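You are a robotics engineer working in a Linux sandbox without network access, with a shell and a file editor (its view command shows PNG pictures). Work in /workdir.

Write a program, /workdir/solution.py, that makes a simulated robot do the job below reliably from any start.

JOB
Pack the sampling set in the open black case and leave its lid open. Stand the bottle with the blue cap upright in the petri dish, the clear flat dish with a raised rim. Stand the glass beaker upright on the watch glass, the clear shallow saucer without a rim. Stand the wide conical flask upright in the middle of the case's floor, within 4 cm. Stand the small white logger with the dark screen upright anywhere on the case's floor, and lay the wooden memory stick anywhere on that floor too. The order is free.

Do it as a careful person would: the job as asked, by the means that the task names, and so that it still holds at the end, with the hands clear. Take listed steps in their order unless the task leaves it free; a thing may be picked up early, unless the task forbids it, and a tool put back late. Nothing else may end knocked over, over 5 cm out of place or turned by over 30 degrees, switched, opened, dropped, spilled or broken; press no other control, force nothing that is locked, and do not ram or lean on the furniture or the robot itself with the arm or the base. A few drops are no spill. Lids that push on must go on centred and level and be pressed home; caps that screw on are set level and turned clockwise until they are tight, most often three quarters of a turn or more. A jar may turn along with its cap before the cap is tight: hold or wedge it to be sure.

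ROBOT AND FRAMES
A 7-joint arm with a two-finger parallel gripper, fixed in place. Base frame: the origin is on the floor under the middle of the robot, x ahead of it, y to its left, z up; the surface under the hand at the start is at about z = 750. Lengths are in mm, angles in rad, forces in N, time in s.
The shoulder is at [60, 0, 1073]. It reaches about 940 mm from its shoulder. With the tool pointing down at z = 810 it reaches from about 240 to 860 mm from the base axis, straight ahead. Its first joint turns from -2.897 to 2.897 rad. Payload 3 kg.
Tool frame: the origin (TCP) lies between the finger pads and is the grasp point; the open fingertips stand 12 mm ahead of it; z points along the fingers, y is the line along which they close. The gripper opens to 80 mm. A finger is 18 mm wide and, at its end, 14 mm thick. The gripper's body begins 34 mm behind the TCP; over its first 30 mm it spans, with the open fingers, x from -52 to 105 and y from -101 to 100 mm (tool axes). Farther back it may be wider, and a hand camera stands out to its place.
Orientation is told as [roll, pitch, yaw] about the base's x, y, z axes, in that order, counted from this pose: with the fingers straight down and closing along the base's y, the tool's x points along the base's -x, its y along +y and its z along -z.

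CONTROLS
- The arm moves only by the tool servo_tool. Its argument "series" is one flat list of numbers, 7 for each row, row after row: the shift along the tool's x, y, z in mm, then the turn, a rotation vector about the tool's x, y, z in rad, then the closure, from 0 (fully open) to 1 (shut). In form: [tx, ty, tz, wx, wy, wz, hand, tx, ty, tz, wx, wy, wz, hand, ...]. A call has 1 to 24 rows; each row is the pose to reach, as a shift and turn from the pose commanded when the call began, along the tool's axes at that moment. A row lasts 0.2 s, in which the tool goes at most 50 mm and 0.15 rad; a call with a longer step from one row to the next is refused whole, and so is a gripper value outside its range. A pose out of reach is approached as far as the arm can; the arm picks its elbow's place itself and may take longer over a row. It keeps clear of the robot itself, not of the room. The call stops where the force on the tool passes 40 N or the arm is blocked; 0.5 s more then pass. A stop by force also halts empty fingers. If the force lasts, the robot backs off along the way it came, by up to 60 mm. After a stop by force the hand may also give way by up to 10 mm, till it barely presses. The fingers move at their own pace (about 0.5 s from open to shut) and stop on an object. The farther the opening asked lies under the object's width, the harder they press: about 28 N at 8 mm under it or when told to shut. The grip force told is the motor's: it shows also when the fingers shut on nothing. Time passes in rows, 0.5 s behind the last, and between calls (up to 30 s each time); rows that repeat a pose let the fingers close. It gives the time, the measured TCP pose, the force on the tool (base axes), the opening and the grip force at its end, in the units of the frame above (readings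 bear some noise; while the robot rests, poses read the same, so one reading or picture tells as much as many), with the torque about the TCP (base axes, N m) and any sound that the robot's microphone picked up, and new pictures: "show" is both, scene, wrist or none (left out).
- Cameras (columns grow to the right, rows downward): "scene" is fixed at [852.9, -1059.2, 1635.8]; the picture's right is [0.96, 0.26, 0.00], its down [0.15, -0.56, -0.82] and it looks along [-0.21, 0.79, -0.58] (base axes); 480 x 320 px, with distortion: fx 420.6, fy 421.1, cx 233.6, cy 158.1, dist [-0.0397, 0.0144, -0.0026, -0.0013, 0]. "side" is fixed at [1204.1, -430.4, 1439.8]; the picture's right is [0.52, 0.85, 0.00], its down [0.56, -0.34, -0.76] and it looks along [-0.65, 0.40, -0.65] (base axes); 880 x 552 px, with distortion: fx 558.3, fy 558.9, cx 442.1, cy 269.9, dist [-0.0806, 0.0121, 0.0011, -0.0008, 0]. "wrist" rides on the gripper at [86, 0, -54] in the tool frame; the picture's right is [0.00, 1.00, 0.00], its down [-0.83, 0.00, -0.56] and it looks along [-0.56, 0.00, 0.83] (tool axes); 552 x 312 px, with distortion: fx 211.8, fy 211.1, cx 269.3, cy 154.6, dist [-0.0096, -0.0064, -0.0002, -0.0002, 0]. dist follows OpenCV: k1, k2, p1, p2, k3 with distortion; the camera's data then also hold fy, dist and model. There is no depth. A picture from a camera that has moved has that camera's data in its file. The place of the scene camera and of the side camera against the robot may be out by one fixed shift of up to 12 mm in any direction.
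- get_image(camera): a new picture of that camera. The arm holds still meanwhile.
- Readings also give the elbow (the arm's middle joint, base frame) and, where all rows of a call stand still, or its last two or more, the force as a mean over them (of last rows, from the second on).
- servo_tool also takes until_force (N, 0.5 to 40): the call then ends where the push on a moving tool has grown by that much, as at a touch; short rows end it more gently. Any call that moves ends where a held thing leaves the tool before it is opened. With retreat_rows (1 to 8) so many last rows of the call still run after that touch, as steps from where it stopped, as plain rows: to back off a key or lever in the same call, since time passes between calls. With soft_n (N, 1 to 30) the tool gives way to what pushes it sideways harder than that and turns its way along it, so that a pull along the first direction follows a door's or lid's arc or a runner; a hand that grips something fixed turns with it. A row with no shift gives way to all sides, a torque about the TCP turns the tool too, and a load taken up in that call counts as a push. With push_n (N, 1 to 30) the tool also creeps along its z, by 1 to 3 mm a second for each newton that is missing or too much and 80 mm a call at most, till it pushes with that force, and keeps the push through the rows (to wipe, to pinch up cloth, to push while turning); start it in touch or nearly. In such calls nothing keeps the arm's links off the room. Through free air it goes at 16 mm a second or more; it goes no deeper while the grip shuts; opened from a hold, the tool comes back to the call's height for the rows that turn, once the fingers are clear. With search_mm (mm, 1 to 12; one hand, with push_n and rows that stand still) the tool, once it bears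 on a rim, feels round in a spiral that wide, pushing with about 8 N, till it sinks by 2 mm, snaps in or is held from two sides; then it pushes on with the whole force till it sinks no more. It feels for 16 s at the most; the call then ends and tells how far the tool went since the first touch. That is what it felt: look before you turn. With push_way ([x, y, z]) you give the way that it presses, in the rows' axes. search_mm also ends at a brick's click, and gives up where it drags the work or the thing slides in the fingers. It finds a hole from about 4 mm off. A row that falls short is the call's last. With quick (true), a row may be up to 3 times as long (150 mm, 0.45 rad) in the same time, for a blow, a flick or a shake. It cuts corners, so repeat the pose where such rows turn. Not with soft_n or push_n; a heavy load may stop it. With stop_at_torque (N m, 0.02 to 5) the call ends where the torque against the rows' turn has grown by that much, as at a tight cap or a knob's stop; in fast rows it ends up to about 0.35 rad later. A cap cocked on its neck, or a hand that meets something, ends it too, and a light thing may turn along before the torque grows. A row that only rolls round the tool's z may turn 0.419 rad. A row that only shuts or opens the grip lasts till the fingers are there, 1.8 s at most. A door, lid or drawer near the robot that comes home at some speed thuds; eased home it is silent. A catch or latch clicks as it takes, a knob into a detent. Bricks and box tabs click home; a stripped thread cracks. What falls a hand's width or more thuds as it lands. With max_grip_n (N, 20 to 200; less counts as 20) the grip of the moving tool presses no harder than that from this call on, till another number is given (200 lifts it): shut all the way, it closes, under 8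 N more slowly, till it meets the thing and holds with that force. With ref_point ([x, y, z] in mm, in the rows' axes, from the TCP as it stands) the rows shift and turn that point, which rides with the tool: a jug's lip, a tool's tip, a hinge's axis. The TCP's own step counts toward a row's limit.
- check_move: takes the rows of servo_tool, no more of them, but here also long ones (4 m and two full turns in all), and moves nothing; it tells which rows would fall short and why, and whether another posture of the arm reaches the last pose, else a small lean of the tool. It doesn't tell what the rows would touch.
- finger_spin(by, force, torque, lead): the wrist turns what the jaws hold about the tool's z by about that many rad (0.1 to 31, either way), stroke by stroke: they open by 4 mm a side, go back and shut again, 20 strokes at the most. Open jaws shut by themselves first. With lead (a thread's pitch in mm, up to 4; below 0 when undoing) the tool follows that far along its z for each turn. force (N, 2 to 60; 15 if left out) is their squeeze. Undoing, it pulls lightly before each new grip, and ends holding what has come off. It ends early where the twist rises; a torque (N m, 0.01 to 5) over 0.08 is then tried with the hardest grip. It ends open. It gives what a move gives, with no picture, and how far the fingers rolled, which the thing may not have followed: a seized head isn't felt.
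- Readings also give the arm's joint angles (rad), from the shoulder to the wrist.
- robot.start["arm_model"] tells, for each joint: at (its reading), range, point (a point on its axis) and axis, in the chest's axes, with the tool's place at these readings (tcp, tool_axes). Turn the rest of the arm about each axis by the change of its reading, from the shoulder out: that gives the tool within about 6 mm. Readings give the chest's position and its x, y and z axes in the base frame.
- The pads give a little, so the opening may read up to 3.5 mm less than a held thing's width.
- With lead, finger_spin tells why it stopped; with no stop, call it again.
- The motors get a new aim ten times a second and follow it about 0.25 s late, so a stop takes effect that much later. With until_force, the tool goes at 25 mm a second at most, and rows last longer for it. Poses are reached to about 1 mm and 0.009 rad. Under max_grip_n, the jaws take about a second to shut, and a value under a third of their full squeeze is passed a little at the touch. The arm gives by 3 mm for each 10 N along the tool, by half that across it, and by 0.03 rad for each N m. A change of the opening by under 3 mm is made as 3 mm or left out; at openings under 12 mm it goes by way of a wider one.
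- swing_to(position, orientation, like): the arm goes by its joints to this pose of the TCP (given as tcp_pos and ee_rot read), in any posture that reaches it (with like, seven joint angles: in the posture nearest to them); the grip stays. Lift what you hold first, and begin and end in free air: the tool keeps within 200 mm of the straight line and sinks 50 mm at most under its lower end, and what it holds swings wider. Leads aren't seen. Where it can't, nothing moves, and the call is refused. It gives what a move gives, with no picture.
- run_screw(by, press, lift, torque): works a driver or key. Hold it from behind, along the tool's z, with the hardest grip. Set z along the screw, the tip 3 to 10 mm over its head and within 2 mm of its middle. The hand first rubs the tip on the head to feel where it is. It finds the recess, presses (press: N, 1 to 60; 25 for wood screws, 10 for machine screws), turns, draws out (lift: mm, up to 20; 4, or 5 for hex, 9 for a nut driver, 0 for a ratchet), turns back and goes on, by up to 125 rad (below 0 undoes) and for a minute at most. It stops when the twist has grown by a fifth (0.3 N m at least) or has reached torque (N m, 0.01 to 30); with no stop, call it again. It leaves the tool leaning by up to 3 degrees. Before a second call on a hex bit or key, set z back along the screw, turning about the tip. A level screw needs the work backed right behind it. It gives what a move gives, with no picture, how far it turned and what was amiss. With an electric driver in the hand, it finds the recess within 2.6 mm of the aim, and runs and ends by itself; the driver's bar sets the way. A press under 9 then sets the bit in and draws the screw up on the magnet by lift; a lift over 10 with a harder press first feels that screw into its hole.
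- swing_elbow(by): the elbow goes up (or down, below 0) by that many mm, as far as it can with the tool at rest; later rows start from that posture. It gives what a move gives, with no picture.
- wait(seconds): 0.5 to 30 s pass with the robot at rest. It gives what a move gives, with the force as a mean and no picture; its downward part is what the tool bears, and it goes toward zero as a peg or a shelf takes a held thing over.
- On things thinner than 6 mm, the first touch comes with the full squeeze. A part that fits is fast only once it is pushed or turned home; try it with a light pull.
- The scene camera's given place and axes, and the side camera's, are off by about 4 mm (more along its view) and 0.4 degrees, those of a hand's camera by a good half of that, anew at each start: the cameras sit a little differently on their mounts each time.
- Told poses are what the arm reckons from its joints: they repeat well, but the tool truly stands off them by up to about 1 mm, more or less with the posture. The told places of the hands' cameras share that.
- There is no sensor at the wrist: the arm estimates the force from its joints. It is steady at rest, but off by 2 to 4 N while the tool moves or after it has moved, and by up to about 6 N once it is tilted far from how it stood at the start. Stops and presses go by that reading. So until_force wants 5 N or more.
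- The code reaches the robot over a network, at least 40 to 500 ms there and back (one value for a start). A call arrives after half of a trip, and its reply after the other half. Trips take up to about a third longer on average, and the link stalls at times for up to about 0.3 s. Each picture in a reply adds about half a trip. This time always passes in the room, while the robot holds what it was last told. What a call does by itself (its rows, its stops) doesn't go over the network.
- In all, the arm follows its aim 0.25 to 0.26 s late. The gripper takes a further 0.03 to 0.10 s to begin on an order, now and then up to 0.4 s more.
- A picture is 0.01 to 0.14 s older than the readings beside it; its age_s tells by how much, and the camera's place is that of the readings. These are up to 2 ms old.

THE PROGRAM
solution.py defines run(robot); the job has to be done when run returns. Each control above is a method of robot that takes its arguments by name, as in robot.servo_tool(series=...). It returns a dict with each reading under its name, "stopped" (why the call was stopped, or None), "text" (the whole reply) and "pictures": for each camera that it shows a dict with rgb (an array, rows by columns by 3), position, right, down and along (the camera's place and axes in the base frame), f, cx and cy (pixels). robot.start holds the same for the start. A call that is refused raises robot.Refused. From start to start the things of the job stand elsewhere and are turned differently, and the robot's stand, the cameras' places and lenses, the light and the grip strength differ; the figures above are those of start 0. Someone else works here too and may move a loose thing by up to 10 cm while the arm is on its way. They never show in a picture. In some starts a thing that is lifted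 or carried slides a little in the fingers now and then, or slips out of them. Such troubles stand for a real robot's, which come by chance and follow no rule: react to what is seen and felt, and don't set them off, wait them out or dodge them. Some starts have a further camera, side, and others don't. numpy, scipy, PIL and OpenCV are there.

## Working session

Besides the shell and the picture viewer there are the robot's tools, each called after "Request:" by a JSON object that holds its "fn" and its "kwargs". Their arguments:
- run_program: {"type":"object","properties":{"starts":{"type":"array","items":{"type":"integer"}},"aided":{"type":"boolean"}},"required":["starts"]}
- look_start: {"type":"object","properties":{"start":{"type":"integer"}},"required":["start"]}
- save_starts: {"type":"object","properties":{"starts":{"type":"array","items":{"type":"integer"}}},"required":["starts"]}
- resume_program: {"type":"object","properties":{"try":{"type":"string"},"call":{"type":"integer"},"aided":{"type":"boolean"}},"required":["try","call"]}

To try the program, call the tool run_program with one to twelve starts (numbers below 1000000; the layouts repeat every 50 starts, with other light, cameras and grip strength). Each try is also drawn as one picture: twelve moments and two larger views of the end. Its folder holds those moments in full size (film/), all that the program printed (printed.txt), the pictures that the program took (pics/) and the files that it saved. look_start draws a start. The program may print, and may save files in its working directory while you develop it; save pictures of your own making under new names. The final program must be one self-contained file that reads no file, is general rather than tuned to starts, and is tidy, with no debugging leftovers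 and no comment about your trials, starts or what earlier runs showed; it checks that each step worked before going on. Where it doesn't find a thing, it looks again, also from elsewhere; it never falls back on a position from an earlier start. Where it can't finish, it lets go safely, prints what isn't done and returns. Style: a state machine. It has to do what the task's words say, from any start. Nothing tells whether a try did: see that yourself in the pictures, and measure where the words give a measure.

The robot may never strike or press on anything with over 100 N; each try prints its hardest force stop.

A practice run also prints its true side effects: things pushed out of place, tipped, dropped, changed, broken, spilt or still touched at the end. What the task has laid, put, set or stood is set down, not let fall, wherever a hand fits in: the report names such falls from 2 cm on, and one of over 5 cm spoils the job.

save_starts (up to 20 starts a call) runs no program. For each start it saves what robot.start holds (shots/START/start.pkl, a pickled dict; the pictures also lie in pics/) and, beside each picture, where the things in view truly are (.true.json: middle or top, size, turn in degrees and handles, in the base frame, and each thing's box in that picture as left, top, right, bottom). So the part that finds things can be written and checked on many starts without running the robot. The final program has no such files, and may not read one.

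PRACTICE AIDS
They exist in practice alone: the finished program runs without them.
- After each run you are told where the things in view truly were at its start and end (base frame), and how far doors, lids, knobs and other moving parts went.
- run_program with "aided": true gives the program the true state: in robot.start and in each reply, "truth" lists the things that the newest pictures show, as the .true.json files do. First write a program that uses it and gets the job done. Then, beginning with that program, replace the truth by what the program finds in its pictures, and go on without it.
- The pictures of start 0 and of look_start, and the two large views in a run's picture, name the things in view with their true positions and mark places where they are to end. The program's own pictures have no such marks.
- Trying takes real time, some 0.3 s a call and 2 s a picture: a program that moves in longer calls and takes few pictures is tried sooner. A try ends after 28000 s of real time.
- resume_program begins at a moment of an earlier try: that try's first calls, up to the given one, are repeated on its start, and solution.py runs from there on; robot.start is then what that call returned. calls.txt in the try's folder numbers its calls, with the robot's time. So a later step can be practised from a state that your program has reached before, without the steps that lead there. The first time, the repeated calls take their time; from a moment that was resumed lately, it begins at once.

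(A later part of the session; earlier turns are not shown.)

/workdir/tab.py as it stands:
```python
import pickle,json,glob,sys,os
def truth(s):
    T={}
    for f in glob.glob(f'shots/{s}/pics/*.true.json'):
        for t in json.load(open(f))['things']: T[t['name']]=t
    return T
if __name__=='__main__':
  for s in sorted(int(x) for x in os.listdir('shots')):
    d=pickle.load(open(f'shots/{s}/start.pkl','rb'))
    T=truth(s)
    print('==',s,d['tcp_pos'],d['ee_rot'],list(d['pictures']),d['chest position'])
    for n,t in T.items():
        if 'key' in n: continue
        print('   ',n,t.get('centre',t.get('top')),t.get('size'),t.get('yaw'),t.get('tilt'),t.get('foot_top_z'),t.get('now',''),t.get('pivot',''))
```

```bash
cd /workdir; mkdir -p v; cat > mont.py <<'E'
import cv2,numpy as np,sys
def mont(files,cols,out,scale=1,labels=None):
    ims=[cv2.imread(f) if isinstance(f,str) else f for f in files]
    ims=[cv2.resize(i,None,fx=scale,fy=scale,interpolation=cv2.INTER_AREA if scale<1 else cv2.INTER_CUBIC) if scale!=1 else i.copy() for i in ims]
    h=max(i.shape[0] for i in ims);w=max(i.shape[1] for i in ims)
    rows=(len(ims)+cols-1)//cols
    M=np.zeros((rows*h,cols*w,3),np.uint8)
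    for k,i in enumerate(ims):
        if labels: cv2.putText(i,str(labels[k]),(3,15),0,0.55,(0,255,255),2)
        M[k//cols*h:k//cols*h+i.shape[0],k%cols*w:k%cols*w+i.shape[1]]=i
    cv2.imwrite(out,M)
E
python3 -c "
from mont import *
for a in range(0,40,4):
    S=range(a,a+4)
    mont([f'shots/{s}/pics/000_side.png' for s in S],2,f'v/side{a}.png',1,list(S))
for a in range(0,40,12):
    S=range(a,min(40,a+12))
    mont([f'shots/{s}/pics/000_scene.png' for s in S],4,f'v/scene{a}.png',1,list(S))
    mont([f'shots/{s}/pics/000_wrist.png' for s in S],3,f'v/wrist{a}.png',1,list(S))
"; python3 tab.py | sed -n '230,460p'
```

```text
    wooden memory stick [443.0, 564.0, 851.0] [21.0, 64.0, 10.0] 137.0 0 [846.0, 856.0]  
    tool case [705.0, 63.0, 754.0] [270.0, 230.0] 168.0 None None  
    room logger [713.0, 622.0, 884.0] [68.0, 28.0, 76.0] -12.0 0 [846.0, 922.0]  
    water bottle [475.0, -6.0, 818.0] [70.0, 70.0, 136.0] -51.0 0 [750.0, 886.0]  
    petri dish [778.0, -23.0, 761.0] [88.0, 88.0, 14.0] -102.0 0 [754.0, 768.0]  
    lab beaker [362.0, 204.0, 797.0] [75.0, 71.0, 95.0] 152.0 0 [750.0, 845.0]  
    watch glass [603.0, 16.0, 759.0] [80.0, 80.0, 11.0] -102.0 0 [754.0, 765.0]  
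    conical flask [371.0, -131.0, 822.0] [84.0, 84.0, 145.0] -28.0 0 [750.0, 895.0]  
    cap [475.0, -6.0, 879.0] [47.0, 47.0, 26.0] -51.0 0 [866.0, 892.0]  
    tool case lid [676.0, -72.0, 933.0] None None None None 100.0 [678.0, -59.0, 808.0]
== 23 [357.2, 281.6, 1128.8] [0.0, 0.0, 0.0] ['scene', 'wrist', 'side'] [-0.1, 0.1, 1073.0]
    wooden memory stick [346.0, 650.0, 851.0] [21.0, 64.0, 10.0] 137.0 0 [846.0, 856.0]  
    tool case [550.0, 220.0, 754.0] [270.0, 230.0] -90.0 None None  
    room logger [613.0, 722.0, 884.0] [68.0, 28.0, 76.0] -12.0 0 [846.0, 922.0]  
    water bottle [299.0, 219.0, 818.0] [70.0, 70.0, 136.0] 58.0 0 [750.0, 886.0]  
    petri dish [618.0, 310.0, 761.0] [88.0, 88.0, 14.0] 0.0 0 [754.0, 768.0]  
    lab beaker [257.0, 324.0, 797.0] [75.0, 71.0, 95.0] -13.0 0 [750.0, 845.0]  
    watch glass [618.0, 130.0, 759.0] [80.0, 80.0, 11.0] 0.0 0 [754.0, 765.0]  
    conical flask [401.0, -44.0, 822.0] [84.0, 84.0, 145.0] -89.0 0 [750.0, 895.0]  
    cap [299.0, 219.0, 879.0] [47.0, 47.0, 26.0] 58.0 0 [866.0, 892.0]  
    tool case lid [688.0, 220.0, 933.0] None None None None 100.0 [675.0, 220.0, 808.0]
== 24 [242.7, -336.8, 1121.6] [0.0, 0.0, 0.0] ['scene', 'wrist', 'side'] [0.0, 0.2, 1073.2]
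    wooden memory stick [695.0, -385.0, 851.0] [21.0, 64.0, 10.0] -164.0 0 [846.0, 856.0]  
    tool case [270.0, -550.0, 770.0] [290.0, 250.0, 40.0] -180.0 0 [750.0, 790.0]  
    room logger [739.0, -605.0, 884.0] [68.0, 28.0, 76.0] -82.0 0 [846.0, 922.0]  
    water bottle [185.0, -266.0, 818.0] [70.0, 70.0, 136.0] -3.0 0 [750.0, 886.0]  
    petri dish [360.0, -618.0, 761.0] [88.0, 88.0, 14.0] -90.0 0 [754.0, 768.0]  
    lab beaker [214.0, -367.0, 797.0] [75.0, 71.0, 95.0] -97.0 0 [750.0, 845.0]  
    watch glass [180.0, -618.0, 759.0] [80.0, 80.0, 11.0] -90.0 0 [754.0, 765.0]  
    conical flask [60.0, -550.0, 822.0] [84.0, 84.0, 145.0] 72.0 0 [750.0, 895.0]  
    cap [185.0, -266.0, 879.0] [47.0, 47.0, 26.0] -3.0 0 [866.0, 892.0]  
    tool case lid [270.0, -688.0, 933.0] None None None None 100.0 [270.0, -675.0, 808.0]
== 25 [371.6, 160.2, 1091.2] [0.0, 0.0, 0.0] ['scene', 'wrist', 'side'] [-0.0, -0.1, 1073.0]
    wooden memory stick [466.0, 599.0, 851.0] [21.0, 64.0, 10.0] 86.0 0 [846.0, 856.0]  
    tool case [691.0, 148.0, 754.0] [270.0, 230.0] 93.0 None None  
    room logger [663.0, 672.0, 884.0] [68.0, 28.0, 76.0] -12.0 0 [846.0, 922.0]  
    water bottle [447.0, 133.0, 818.0] [70.0, 70.0, 136.0] -143.0 0 [750.0, 886.0]  
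    petri dish [627.0, 55.0, 761.0] [88.0, 88.0, 14.0] -177.0 0 [754.0, 768.0]  
    lab beaker [363.0, 250.0, 797.0] [75.0, 71.0, 95.0] -106.0 0 [750.0, 845.0]  
    watch glass [619.0, 235.0, 759.0] [80.0, 80.0, 11.0] -177.0 0 [754.0, 765.0]  
    conical flask [542.0, -148.0, 822.0] [84.0, 84.0, 145.0] 126.0 0 [750.0, 895.0]  
    cap [447.0, 133.0, 879.0] [47.0, 47.0, 26.0] -143.0 0 [866.0, 892.0]  
    tool case lid [553.0, 141.0, 933.0] None None None None 100.0 [566.0, 142.0, 808.0]
    10 mm spanner [535.0, 89.0, 753.0] [141.0, 23.0, 7.0] -78.0 1 [749.0, 758.0]  
== 26 [490.2, -10.5, 1088.6] [0.0, 0.0, 0.0] ['scene', 'wrist', 'side'] [-0.2, 0.0, 1073.0]
    wooden memory stick [707.0, 166.0, 851.0] [21.0, 64.0, 10.0] -8.0 0 [846.0, 856.0]  
    tool case [579.0, -339.0, 754.0] [270.0, 230.0] -33.0 None None  
    room logger [913.0, -37.0, 884.0] [68.0, 28.0, 76.0] -108.0 0 [846.0, 922.0]  
    water bottle [279.0, -319.0, 818.0] [70.0, 70.0, 136.0] 66.0 0 [750.0, 886.0]  
    petri dish [541.0, -232.0, 761.0] [88.0, 88.0, 14.0] 57.0 0 [754.0, 768.0]  
    lab beaker [419.0, -60.0, 797.0] [75.0, 71.0, 95.0] -173.0 0 [750.0, 845.0]  
    watch glass [691.0, -331.0, 760.0] [80.0, 80.0, 11.0] 57.0 6 [750.0, 770.0]  
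    conical flask [376.0, -527.0, 822.0] [84.0, 84.0, 145.0] -159.0 0 [750.0, 895.0]  
    tool case lid [655.0, -223.0, 933.0] None None None None 100.0 [648.0, -234.0, 808.0]
== 27 [449.2, -119.2, 1082.4] [0.0, 0.0, 0.0] ['scene', 'wrist', 'side'] [0.0, -0.2, 1073.1]
    wooden memory stick [800.0, 182.0, 851.0] [21.0, 64.0, 10.0] 37.0 0 [846.0, 856.0]  
    tool case [555.0, -347.0, 754.0] [270.0, 230.0] 140.0 None None  
    room logger [972.0, -18.0, 884.0] [68.0, 28.0, 76.0] -83.0 0 [846.0, 922.0]  
    water bottle [338.0, -170.0, 818.0] [70.0, 70.0, 136.0] -110.0 0 [750.0, 886.0]  
    petri dish [581.0, -457.0, 761.0] [88.0, 88.0, 14.0] -130.0 0 [754.0, 768.0]  
    lab beaker [465.0, -118.0, 797.0] [75.0, 71.0, 95.0] 73.0 0 [750.0, 845.0]  
    watch glass [442.0, -342.0, 759.0] [80.0, 80.0, 11.0] -130.0 0 [754.0, 765.0]  
    conical flask [198.0, -460.0, 822.0] [84.0, 84.0, 145.0] 17.0 0 [750.0, 895.0]  
    cap [338.0, -170.0, 879.0] [47.0, 47.0, 26.0] -110.0 0 [866.0, 892.0]  
    tool case lid [467.0, -454.0, 933.0] None None None None 100.0 [475.0, -443.0, 808.0]
== 28 [394.7, 111.3, 1095.8] [-0.002, 0.0, 0.002] ['scene', 'wrist', 'side'] [0.2, 0.1, 1073.1]
    wooden memory stick [824.0, 170.0, 851.0] [21.0, 64.0, 10.0] -80.0 0 [846.0, 856.0]  
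    tool case [636.0, -279.0, 754.0] [270.0, 230.0] 125.0 None None  
    room logger [963.0, 42.0, 884.0] [68.0, 28.0, 76.0] 114.0 0 [846.0, 922.0]  
    water bottle [460.0, -112.0, 818.0] [70.0, 70.0, 136.0] -111.0 0 [750.0, 886.0]  
    petri dish [632.0, -392.0, 761.0] [88.0, 88.0, 14.0] -145.0 0 [754.0, 768.0]  
    lab beaker [540.0, -39.0, 797.0] [75.0, 71.0, 95.0] -170.0 0 [750.0, 845.0]  
    watch glass [528.0, -245.0, 759.0] [80.0, 80.0, 11.0] -145.0 0 [754.0, 765.0]  
    conical flask [373.0, -460.0, 822.0] [84.0, 84.0, 145.0] 89.0 0 [750.0, 895.0]  
    cap [460.0, -112.0, 879.0] [47.0, 47.0, 26.0] -111.0 0 [866.0, 892.0]  
== 29 [433.6, -316.3, 1040.2] [0.0, 0.0, 0.0] ['scene', 'wrist', 'side'] [0.1, -0.1, 1072.9]
    wooden memory stick [800.0, 131.0, 851.0] [21.0, 64.0, 10.0] 4.0 0 [846.0, 856.0]  
    tool case [576.0, -310.0, 770.0] [290.0, 250.0, 40.0] 38.0 0 [750.0, 790.0]  
    room logger [885.0, 74.0, 884.0] [68.0, 28.0, 76.0] 103.0 0 [846.0, 922.0]  
    water bottle [303.0, -228.0, 818.0] [70.0, 70.0, 136.0] -3.0 0 [750.0, 886.0]  
    petri dish [463.0, -311.0, 761.0] [88.0, 88.0, 14.0] 128.0 0 [754.0, 768.0]  
    lab beaker [411.0, -45.0, 797.0] [75.0, 71.0, 95.0] -29.0 0 [750.0, 845.0]  
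    watch glass [605.0, -201.0, 759.0] [80.0, 80.0, 11.0] 128.0 0 [754.0, 765.0]  
    conical flask [119.0, -359.0, 822.0] [84.0, 84.0, 145.0] -112.0 0 [750.0, 895.0]  
    tool case lid [491.0, -200.0, 933.0] None None None None 100.0 [499.0, -211.0, 808.0]
    cap [303.0, -228.0, 879.0] [47.0, 47.0, 26.0] -3.0 0 [866.0, 892.0]  
    10 mm spanner [438.0, -215.0, 753.0] [141.0, 23.0, 7.0] -133.0 1 [749.0, 758.0]  
    small black box [669.0, -307.0, 815.0] [145.0, 80.0, 46.0] -130.0 81 [754.0, 876.0]  
    black box lid [683.0, -320.0, 817.0] [152.0, 87.0, 28.0] -132.0 87 [754.0, 880.0]  
    vial cap [740.0, -391.0, 782.0] [12.0, 12.0, 7.0] -45.0 0 [779.0, 786.0]  
== 30 [113.9, 316.1, 1110.6] [0.0, 0.0, 0.0] ['scene', 'wrist', 'side'] [-0.0, 0.0, 1073.1]
    wooden memory stick [468.0, 671.0, 851.0] [21.0, 64.0, 10.0] 10.0 0 [846.0, 856.0]  
    tool case [609.0, 191.0, 754.0] [270.0, 230.0] -90.0 None None  
    room logger [686.0, 667.0, 884.0] [68.0, 28.0, 76.0] 12.0 0 [846.0, 922.0]  
    water bottle [385.0, 153.0, 818.0] [70.0, 70.0, 136.0] 148.0 0 [750.0, 886.0]  
    petri dish [677.0, 281.0, 761.0] [88.0, 88.0, 14.0] 0.0 0 [754.0, 768.0]  
    lab beaker [371.0, 283.0, 797.0] [75.0, 71.0, 95.0] -121.0 0 [750.0, 845.0]  
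    watch glass [677.0, 101.0, 759.0] [80.0, 80.0, 11.0] 0.0 0 [754.0, 765.0]  
    conical flask [682.0, -33.0, 822.0] [84.0, 84.0, 145.0] 39.0 0 [750.0, 895.0]  
    cap [385.0, 153.0, 879.0] [47.0, 47.0, 26.0] 148.0 0 [866.0, 892.0]  
    lot tag [66.0, 646.0, 1330.0] [60.0, 105.0, 0.0] 0.0 90 [1276.0, 1383.0]  
== 31 [554.5, -56.6, 1037.2] [0.002, 0.002, 0.0] ['scene', 'wrist', 'side'] [-0.0, 0.1, 1073.0]
    wooden memory stick [404.0, 652.0, 851.0] [21.0, 64.0, 10.0] 147.0 0 [846.0, 856.0]  
    tool case [550.0, 220.0, 770.0] [290.0, 250.0, 40.0] -90.0 0 [750.0, 790.0]  
    room logger [505.0, 653.0, 884.0] [68.0, 28.0, 76.0] 142.0 0 [846.0, 922.0]  
    water bottle [352.0, 133.0, 818.0] [70.0, 70.0, 136.0] -29.0 0 [750.0, 886.0]  
    petri dish [618.0, 310.0, 761.0] [88.0, 88.0, 14.0] 0.0 0 [754.0, 768.0]  
    lab beaker [318.0, 260.0, 797.0] [75.0, 71.0, 95.0] -14.0 0 [750.0, 845.0]  
    watch glass [618.0, 130.0, 759.0] [80.0, 80.0, 11.0] 0.0 0 [754.0, 765.0]  
    conical flask [522.0, -15.0, 822.0] [84.0, 84.0, 145.0] -79.0 0 [750.0, 895.0]  
    cap [352.0, 133.0, 879.0] [47.0, 47.0, 26.0] -29.0 0 [866.0, 892.0]  
    tool case lid [688.0, 220.0, 933.0] None None None None 100.0 [675.0, 220.0, 808.0]
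    10 mm spanner [690.0, 274.0, 842.0] [141.0, 23.0, 7.0] 92.0 71 [828.0, 856.0]  
    small black box [702.0, 268.0, 792.0] [145.0, 80.0, 46.0] -90.0 90 [752.0, 833.0]  
    black box lid [714.0, 268.0, 793.0] [152.0, 87.0, 28.0] -90.0 90 [750.0, 837.0]  
== 32 [171.4, -420.1, 1137.2] [0.0, 0.0, 0.0] ['scene', 'wrist', 'side'] [-0.1, -0.2, 1073.1]
    wooden memory stick [660.0, -405.0, 851.0] [21.0, 64.0, 10.0] 153.0 0 [846.0, 856.0]  
    tool case [220.0, -550.0, 770.0] [290.0, 250.0, 40.0] -180.0 0 [750.0, 790.0]  
    room logger [651.0, -529.0, 884.0] [68.0, 28.0, 76.0] 61.0 0 [846.0, 922.0]  
    water bottle [148.0, -255.0, 818.0] [70.0, 70.0, 136.0] 10.0 0 [750.0, 886.0]  
    petri dish [310.0, -618.0, 761.0] [88.0, 88.0, 14.0] -90.0 0 [754.0, 768.0]  
    lab beaker [147.0, -360.0, 797.0] [75.0, 71.0, 95.0] -81.0 0 [750.0, 845.0]  
    watch glass [130.0, -618.0, 759.0] [80.0, 80.0, 11.0] -90.0 0 [754.0, 765.0]  
    conical flask [21.0, -349.0, 822.0] [84.0, 84.0, 145.0] -10.0 0 [750.0, 895.0]  
    cap [148.0, -255.0, 879.0] [47.0, 47.0, 26.0] 10.0 0 [866.0, 892.0]  
    tool case lid [220.0, -688.0, 933.0] None None None None 100.0 [220.0, -675.0, 808.0]
    10 mm spanner [274.0, -690.0, 842.0] [141.0, 23.0, 7.0] 2.0 71 [828.0, 856.0]  
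== 33 [408.3, 1.6, 1044.8] [0.0, 0.0, 0.0] ['scene', 'wrist', 'side'] [-0.0, 0.1, 1073.2]
    wooden memory stick [829.0, 98.0, 851.0] [21.0, 64.0, 10.0] -10.0 0 [846.0, 856.0]  
    tool case [584.0, -360.0, 754.0] [270.0, 230.0] 26.0 None None  
    room logger [935.0, 13.0, 884.0] [68.0, 28.0, 76.0] 21.0 0 [846.0, 922.0]  
    water bottle [285.0, -217.0, 818.0] [70.0, 70.0, 136.0] 8.0 0 [750.0, 886.0]  
    petri dish [474.0, -339.0, 761.0] [88.0, 88.0, 14.0] 116.0 0 [754.0, 768.0]  
    lab beaker [395.0, -162.0, 797.0] [75.0, 71.0, 95.0] -8.0 0 [750.0, 845.0]  
    watch glass [635.0, -260.0, 759.0] [80.0, 80.0, 11.0] 116.0 0 [754.0, 765.0]  
    conical flask [333.0, -533.0, 822.0] [84.0, 84.0, 145.0] -155.0 0 [750.0, 895.0]  
    tool case lid [524.0, -236.0, 933.0] None None None None 100.0 [530.0, -248.0, 808.0]
    cap [285.0, -217.0, 879.0] [47.0, 47.0, 26.0] 8.0 0 [866.0, 892.0]  
== 34 [438.5, 84.1, 1040.2] [0.0, 0.0, 0.0] ['scene', 'wrist', 'side'] [-0.0, 0.1, 1073.0]
    wooden memory stick [672.0, 206.0, 851.0] [21.0, 64.0, 10.0] -34.0 0 [846.0, 856.0]  
    tool case [509.0, -268.0, 754.0] [270.0, 230.0] -135.0 None None  
    room logger [851.0, -13.0, 884.0] [68.0, 28.0, 76.0] -46.0 0 [846.0, 922.0]  
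    water bottle [273.0, -214.0, 818.0] [70.0, 70.0, 136.0] -160.0 0 [750.0, 886.0]  
    petri dish [621.0, -253.0, 761.0] [88.0, 88.0, 14.0] -45.0 0 [754.0, 768.0]  
    lab beaker [399.0, -122.0, 797.0] [75.0, 71.0, 95.0] -135.0 0 [750.0, 845.0]  
    watch glass [493.0, -380.0, 759.0] [80.0, 80.0, 11.0] -45.0 0 [754.0, 765.0]  
    conical flask [287.0, -390.0, 822.0] [84.0, 84.0, 145.0] 73.0 0 [750.0, 895.0]  
== 35 [389.6, 129.6, 1072.9] [0.0, 0.0, 0.0] ['scene', 'wrist', 'side'] [-0.1, 0.1, 1073.1]
    wooden memory stick [390.0, 725.0, 851.0] [21.0, 64.0, 10.0] 90.0 0 [846.0, 856.0]  
    tool case [603.0, 221.0, 770.0] [290.0, 250.0, 40.0] 171.0 0 [750.0, 790.0]  
    room logger [606.0, 721.0, 884.0] [68.0, 28.0, 76.0] 109.0 0 [846.0, 922.0]  
    water bottle [336.0, 155.0, 818.0] [70.0, 70.0, 136.0] 65.0 0 [750.0, 886.0]  
    petri dish [681.0, 139.0, 761.0] [88.0, 88.0, 14.0] -99.0 0 [754.0, 768.0]  
    lab beaker [311.0, 309.0, 797.0] [75.0, 71.0, 95.0] -75.0 0 [750.0, 845.0]  
    watch glass [503.0, 169.0, 759.0] [80.0, 80.0, 11.0] -99.0 0 [754.0, 765.0]  
    conical flask [562.0, -26.0, 822.0] [84.0, 84.0, 145.0] 161.0 0 [750.0, 895.0]  
    cap [336.0, 155.0, 879.0] [47.0, 47.0, 26.0] 65.0 0 [866.0, 892.0]  
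    tool case lid [580.0, 85.0, 933.0] None None None None 100.0 [583.0, 98.0, 808.0]
    10 mm spanner [628.0, 56.0, 753.0] [141.0, 23.0, 7.0] -3.0 1 [749.0, 758.0]  
== 36 [488.2, 83.7, 1133.6] [0.0, 0.0, -0.001] ['scene', 'wrist', 'side'] [-0.1, -0.1, 1073.1]
    wooden memory stick [787.0, 212.0, 851.0] [21.0, 64.0, 10.0] -10.0 0 [846.0, 856.0]  
    tool case [603.0, -238.0, 754.0] [270.0, 230.0] 44.0 None None  
    room logger [889.0, 120.0, 884.0] [68.0, 28.0, 76.0] 50.0 0 [846.0, 922.0]  
    water bottle [407.0, -161.0, 818.0] [70.0, 70.0, 136.0] -52.0 0 [750.0, 886.0]  
    petri dish [491.0, -251.0, 761.0] [88.0, 88.0, 14.0] 134.0 0 [754.0, 768.0]  
    lab beaker [491.0, -23.0, 797.0] [75.0, 71.0, 95.0] 180.0 0 [750.0, 845.0]  
    watch glass [621.0, -127.0, 759.0] [80.0, 80.0, 11.0] 134.0 0 [754.0, 765.0]  
    conical flask [194.0, -248.0, 822.0] [84.0, 84.0, 145.0] 75.0 0 [750.0, 895.0]  
    tool case lid [508.0, -138.0, 933.0] None None None None 100.0 [517.0, -148.0, 808.0]
    cap [407.0, -161.0, 879.0] [47.0, 47.0, 26.0] -52.0 0 [866.0, 892.0]  
== 37 [537.3, -144.5, 1102.2] [-0.002, 0.0, 0.0] ['scene', 'wrist', 'side'] [0.1, 0.1, 1073.0]
    wooden memory stick [628.0, 615.0, 851.0] [21.0, 64.0, 10.0] -66.0 0 [846.0, 856.0]  
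    tool case [745.0, -8.0, 770.0] [290.0, 250.0, 40.0] -176.0 0 [750.0, 790.0]  
    room logger [663.0, 672.0, 884.0] [68.0, 28.0, 76.0] -12.0 0 [846.0, 922.0]  
    water bottle [341.0, 9.0, 818.0] [70.0, 70.0, 136.0] 176.0 0 [750.0, 886.0]  
    petri dish [839.0, -70.0, 761.0] [88.0, 88.0, 14.0] -86.0 0 [754.0, 768.0]  
    lab beaker [413.0, 278.0, 797.0] [75.0, 71.0, 95.0] -73.0 0 [750.0, 845.0]  
    watch glass [659.0, -81.0, 759.0] [80.0, 80.0, 11.0] -86.0 0 [754.0, 765.0]  
    conical flask [385.0, -189.0, 822.0] [84.0, 84.0, 145.0] 19.0 0 [750.0, 895.0]  
    tool case lid [754.0, -146.0, 933.0] None None None None 100.0 [753.0, -133.0, 808.0]
    cap [341.0, 9.0, 879.0] [47.0, 47.0, 26.0] 176.0 0 [866.0, 892.0]  
    10 mm spanner [806.0, -163.0, 753.0] [141.0, 23.0, 7.0] 13.0 1 [749.0, 758.0]  
== 38 [362.4, 322.5, 1115.5] [0.0, 0.0, 0.0] ['scene', 'wrist', 'side'] [0.1, -0.0, 1073.0]
    wooden memory stick [399.0, 678.0, 851.0] [21.0, 64.0, 10.0] 13.0 0 [846.0, 856.0]  
    tool case [600.0, 170.0, 754.0] [270.0, 230.0] -90.0 None None  
    room logger [663.0, 672.0, 884.0] [68.0, 28.0, 76.0] -12.0 0 [846.0, 922.0]  
    water bottle [377.0, 71.0, 818.0] [70.0, 70.0, 136.0] 53.0 0 [750.0, 886.0]  
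    petri dish [668.0, 260.0, 761.0] [88.0, 88.0, 14.0] 0.0 0 [754.0, 768.0]  
    lab beaker [416.0, 266.0, 797.0] [75.0, 71.0, 95.0] 73.0 0 [750.0, 845.0]  
    watch glass [668.0, 80.0, 759.0] [80.0, 80.0, 11.0] 0.0 0 [754.0, 765.0]  
    conical flask [585.0, -88.0, 822.0] [84.0, 84.0, 145.0] -127.0 0 [750.0, 895.0]  
    cap [377.0, 71.0, 879.0] [47.0, 47.0, 26.0] 53.0 0 [866.0, 892.0]  
== 39 [422.9, 7.7, 1047.1] [0.002, 0.0, -0.002] ['scene', 'wrist', 'side'] [0.1, -0.2, 1073.1]
    wooden memory stick [803.0, 127.0, 851.0] [21.0, 64.0, 10.0] 55.0 0 [846.0, 856.0]  
    tool case [580.0, -268.0, 754.0] [270.0, 230.0] -135.0 None None  
    room logger [869.0, 53.0, 884.0] [68.0, 28.0, 76.0] 105.0 0 [846.0, 922.0]  
    water bottle [298.0, -193.0, 818.0] [70.0, 70.0, 136.0] 20.0 0 [750.0, 886.0]  
    petri dish [691.0, -253.0, 761.0] [88.0, 88.0, 14.0] -45.0 0 [754.0, 768.0]  
    lab beaker [476.0, -86.0, 797.0] [75.0, 71.0, 95.0] 100.0 0 [750.0, 845.0]  
    watch glass [564.0, -380.0, 759.0] [80.0, 80.0, 11.0] -45.0 0 [754.0, 765.0]  
    conical flask [385.0, -428.0, 822.0] [84.0, 84.0, 145.0] 169.0 0 [750.0, 895.0]  
    cap [298.0, -193.0, 879.0] [47.0, 47.0, 26.0] 20.0 0 [866.0, 892.0]  
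```

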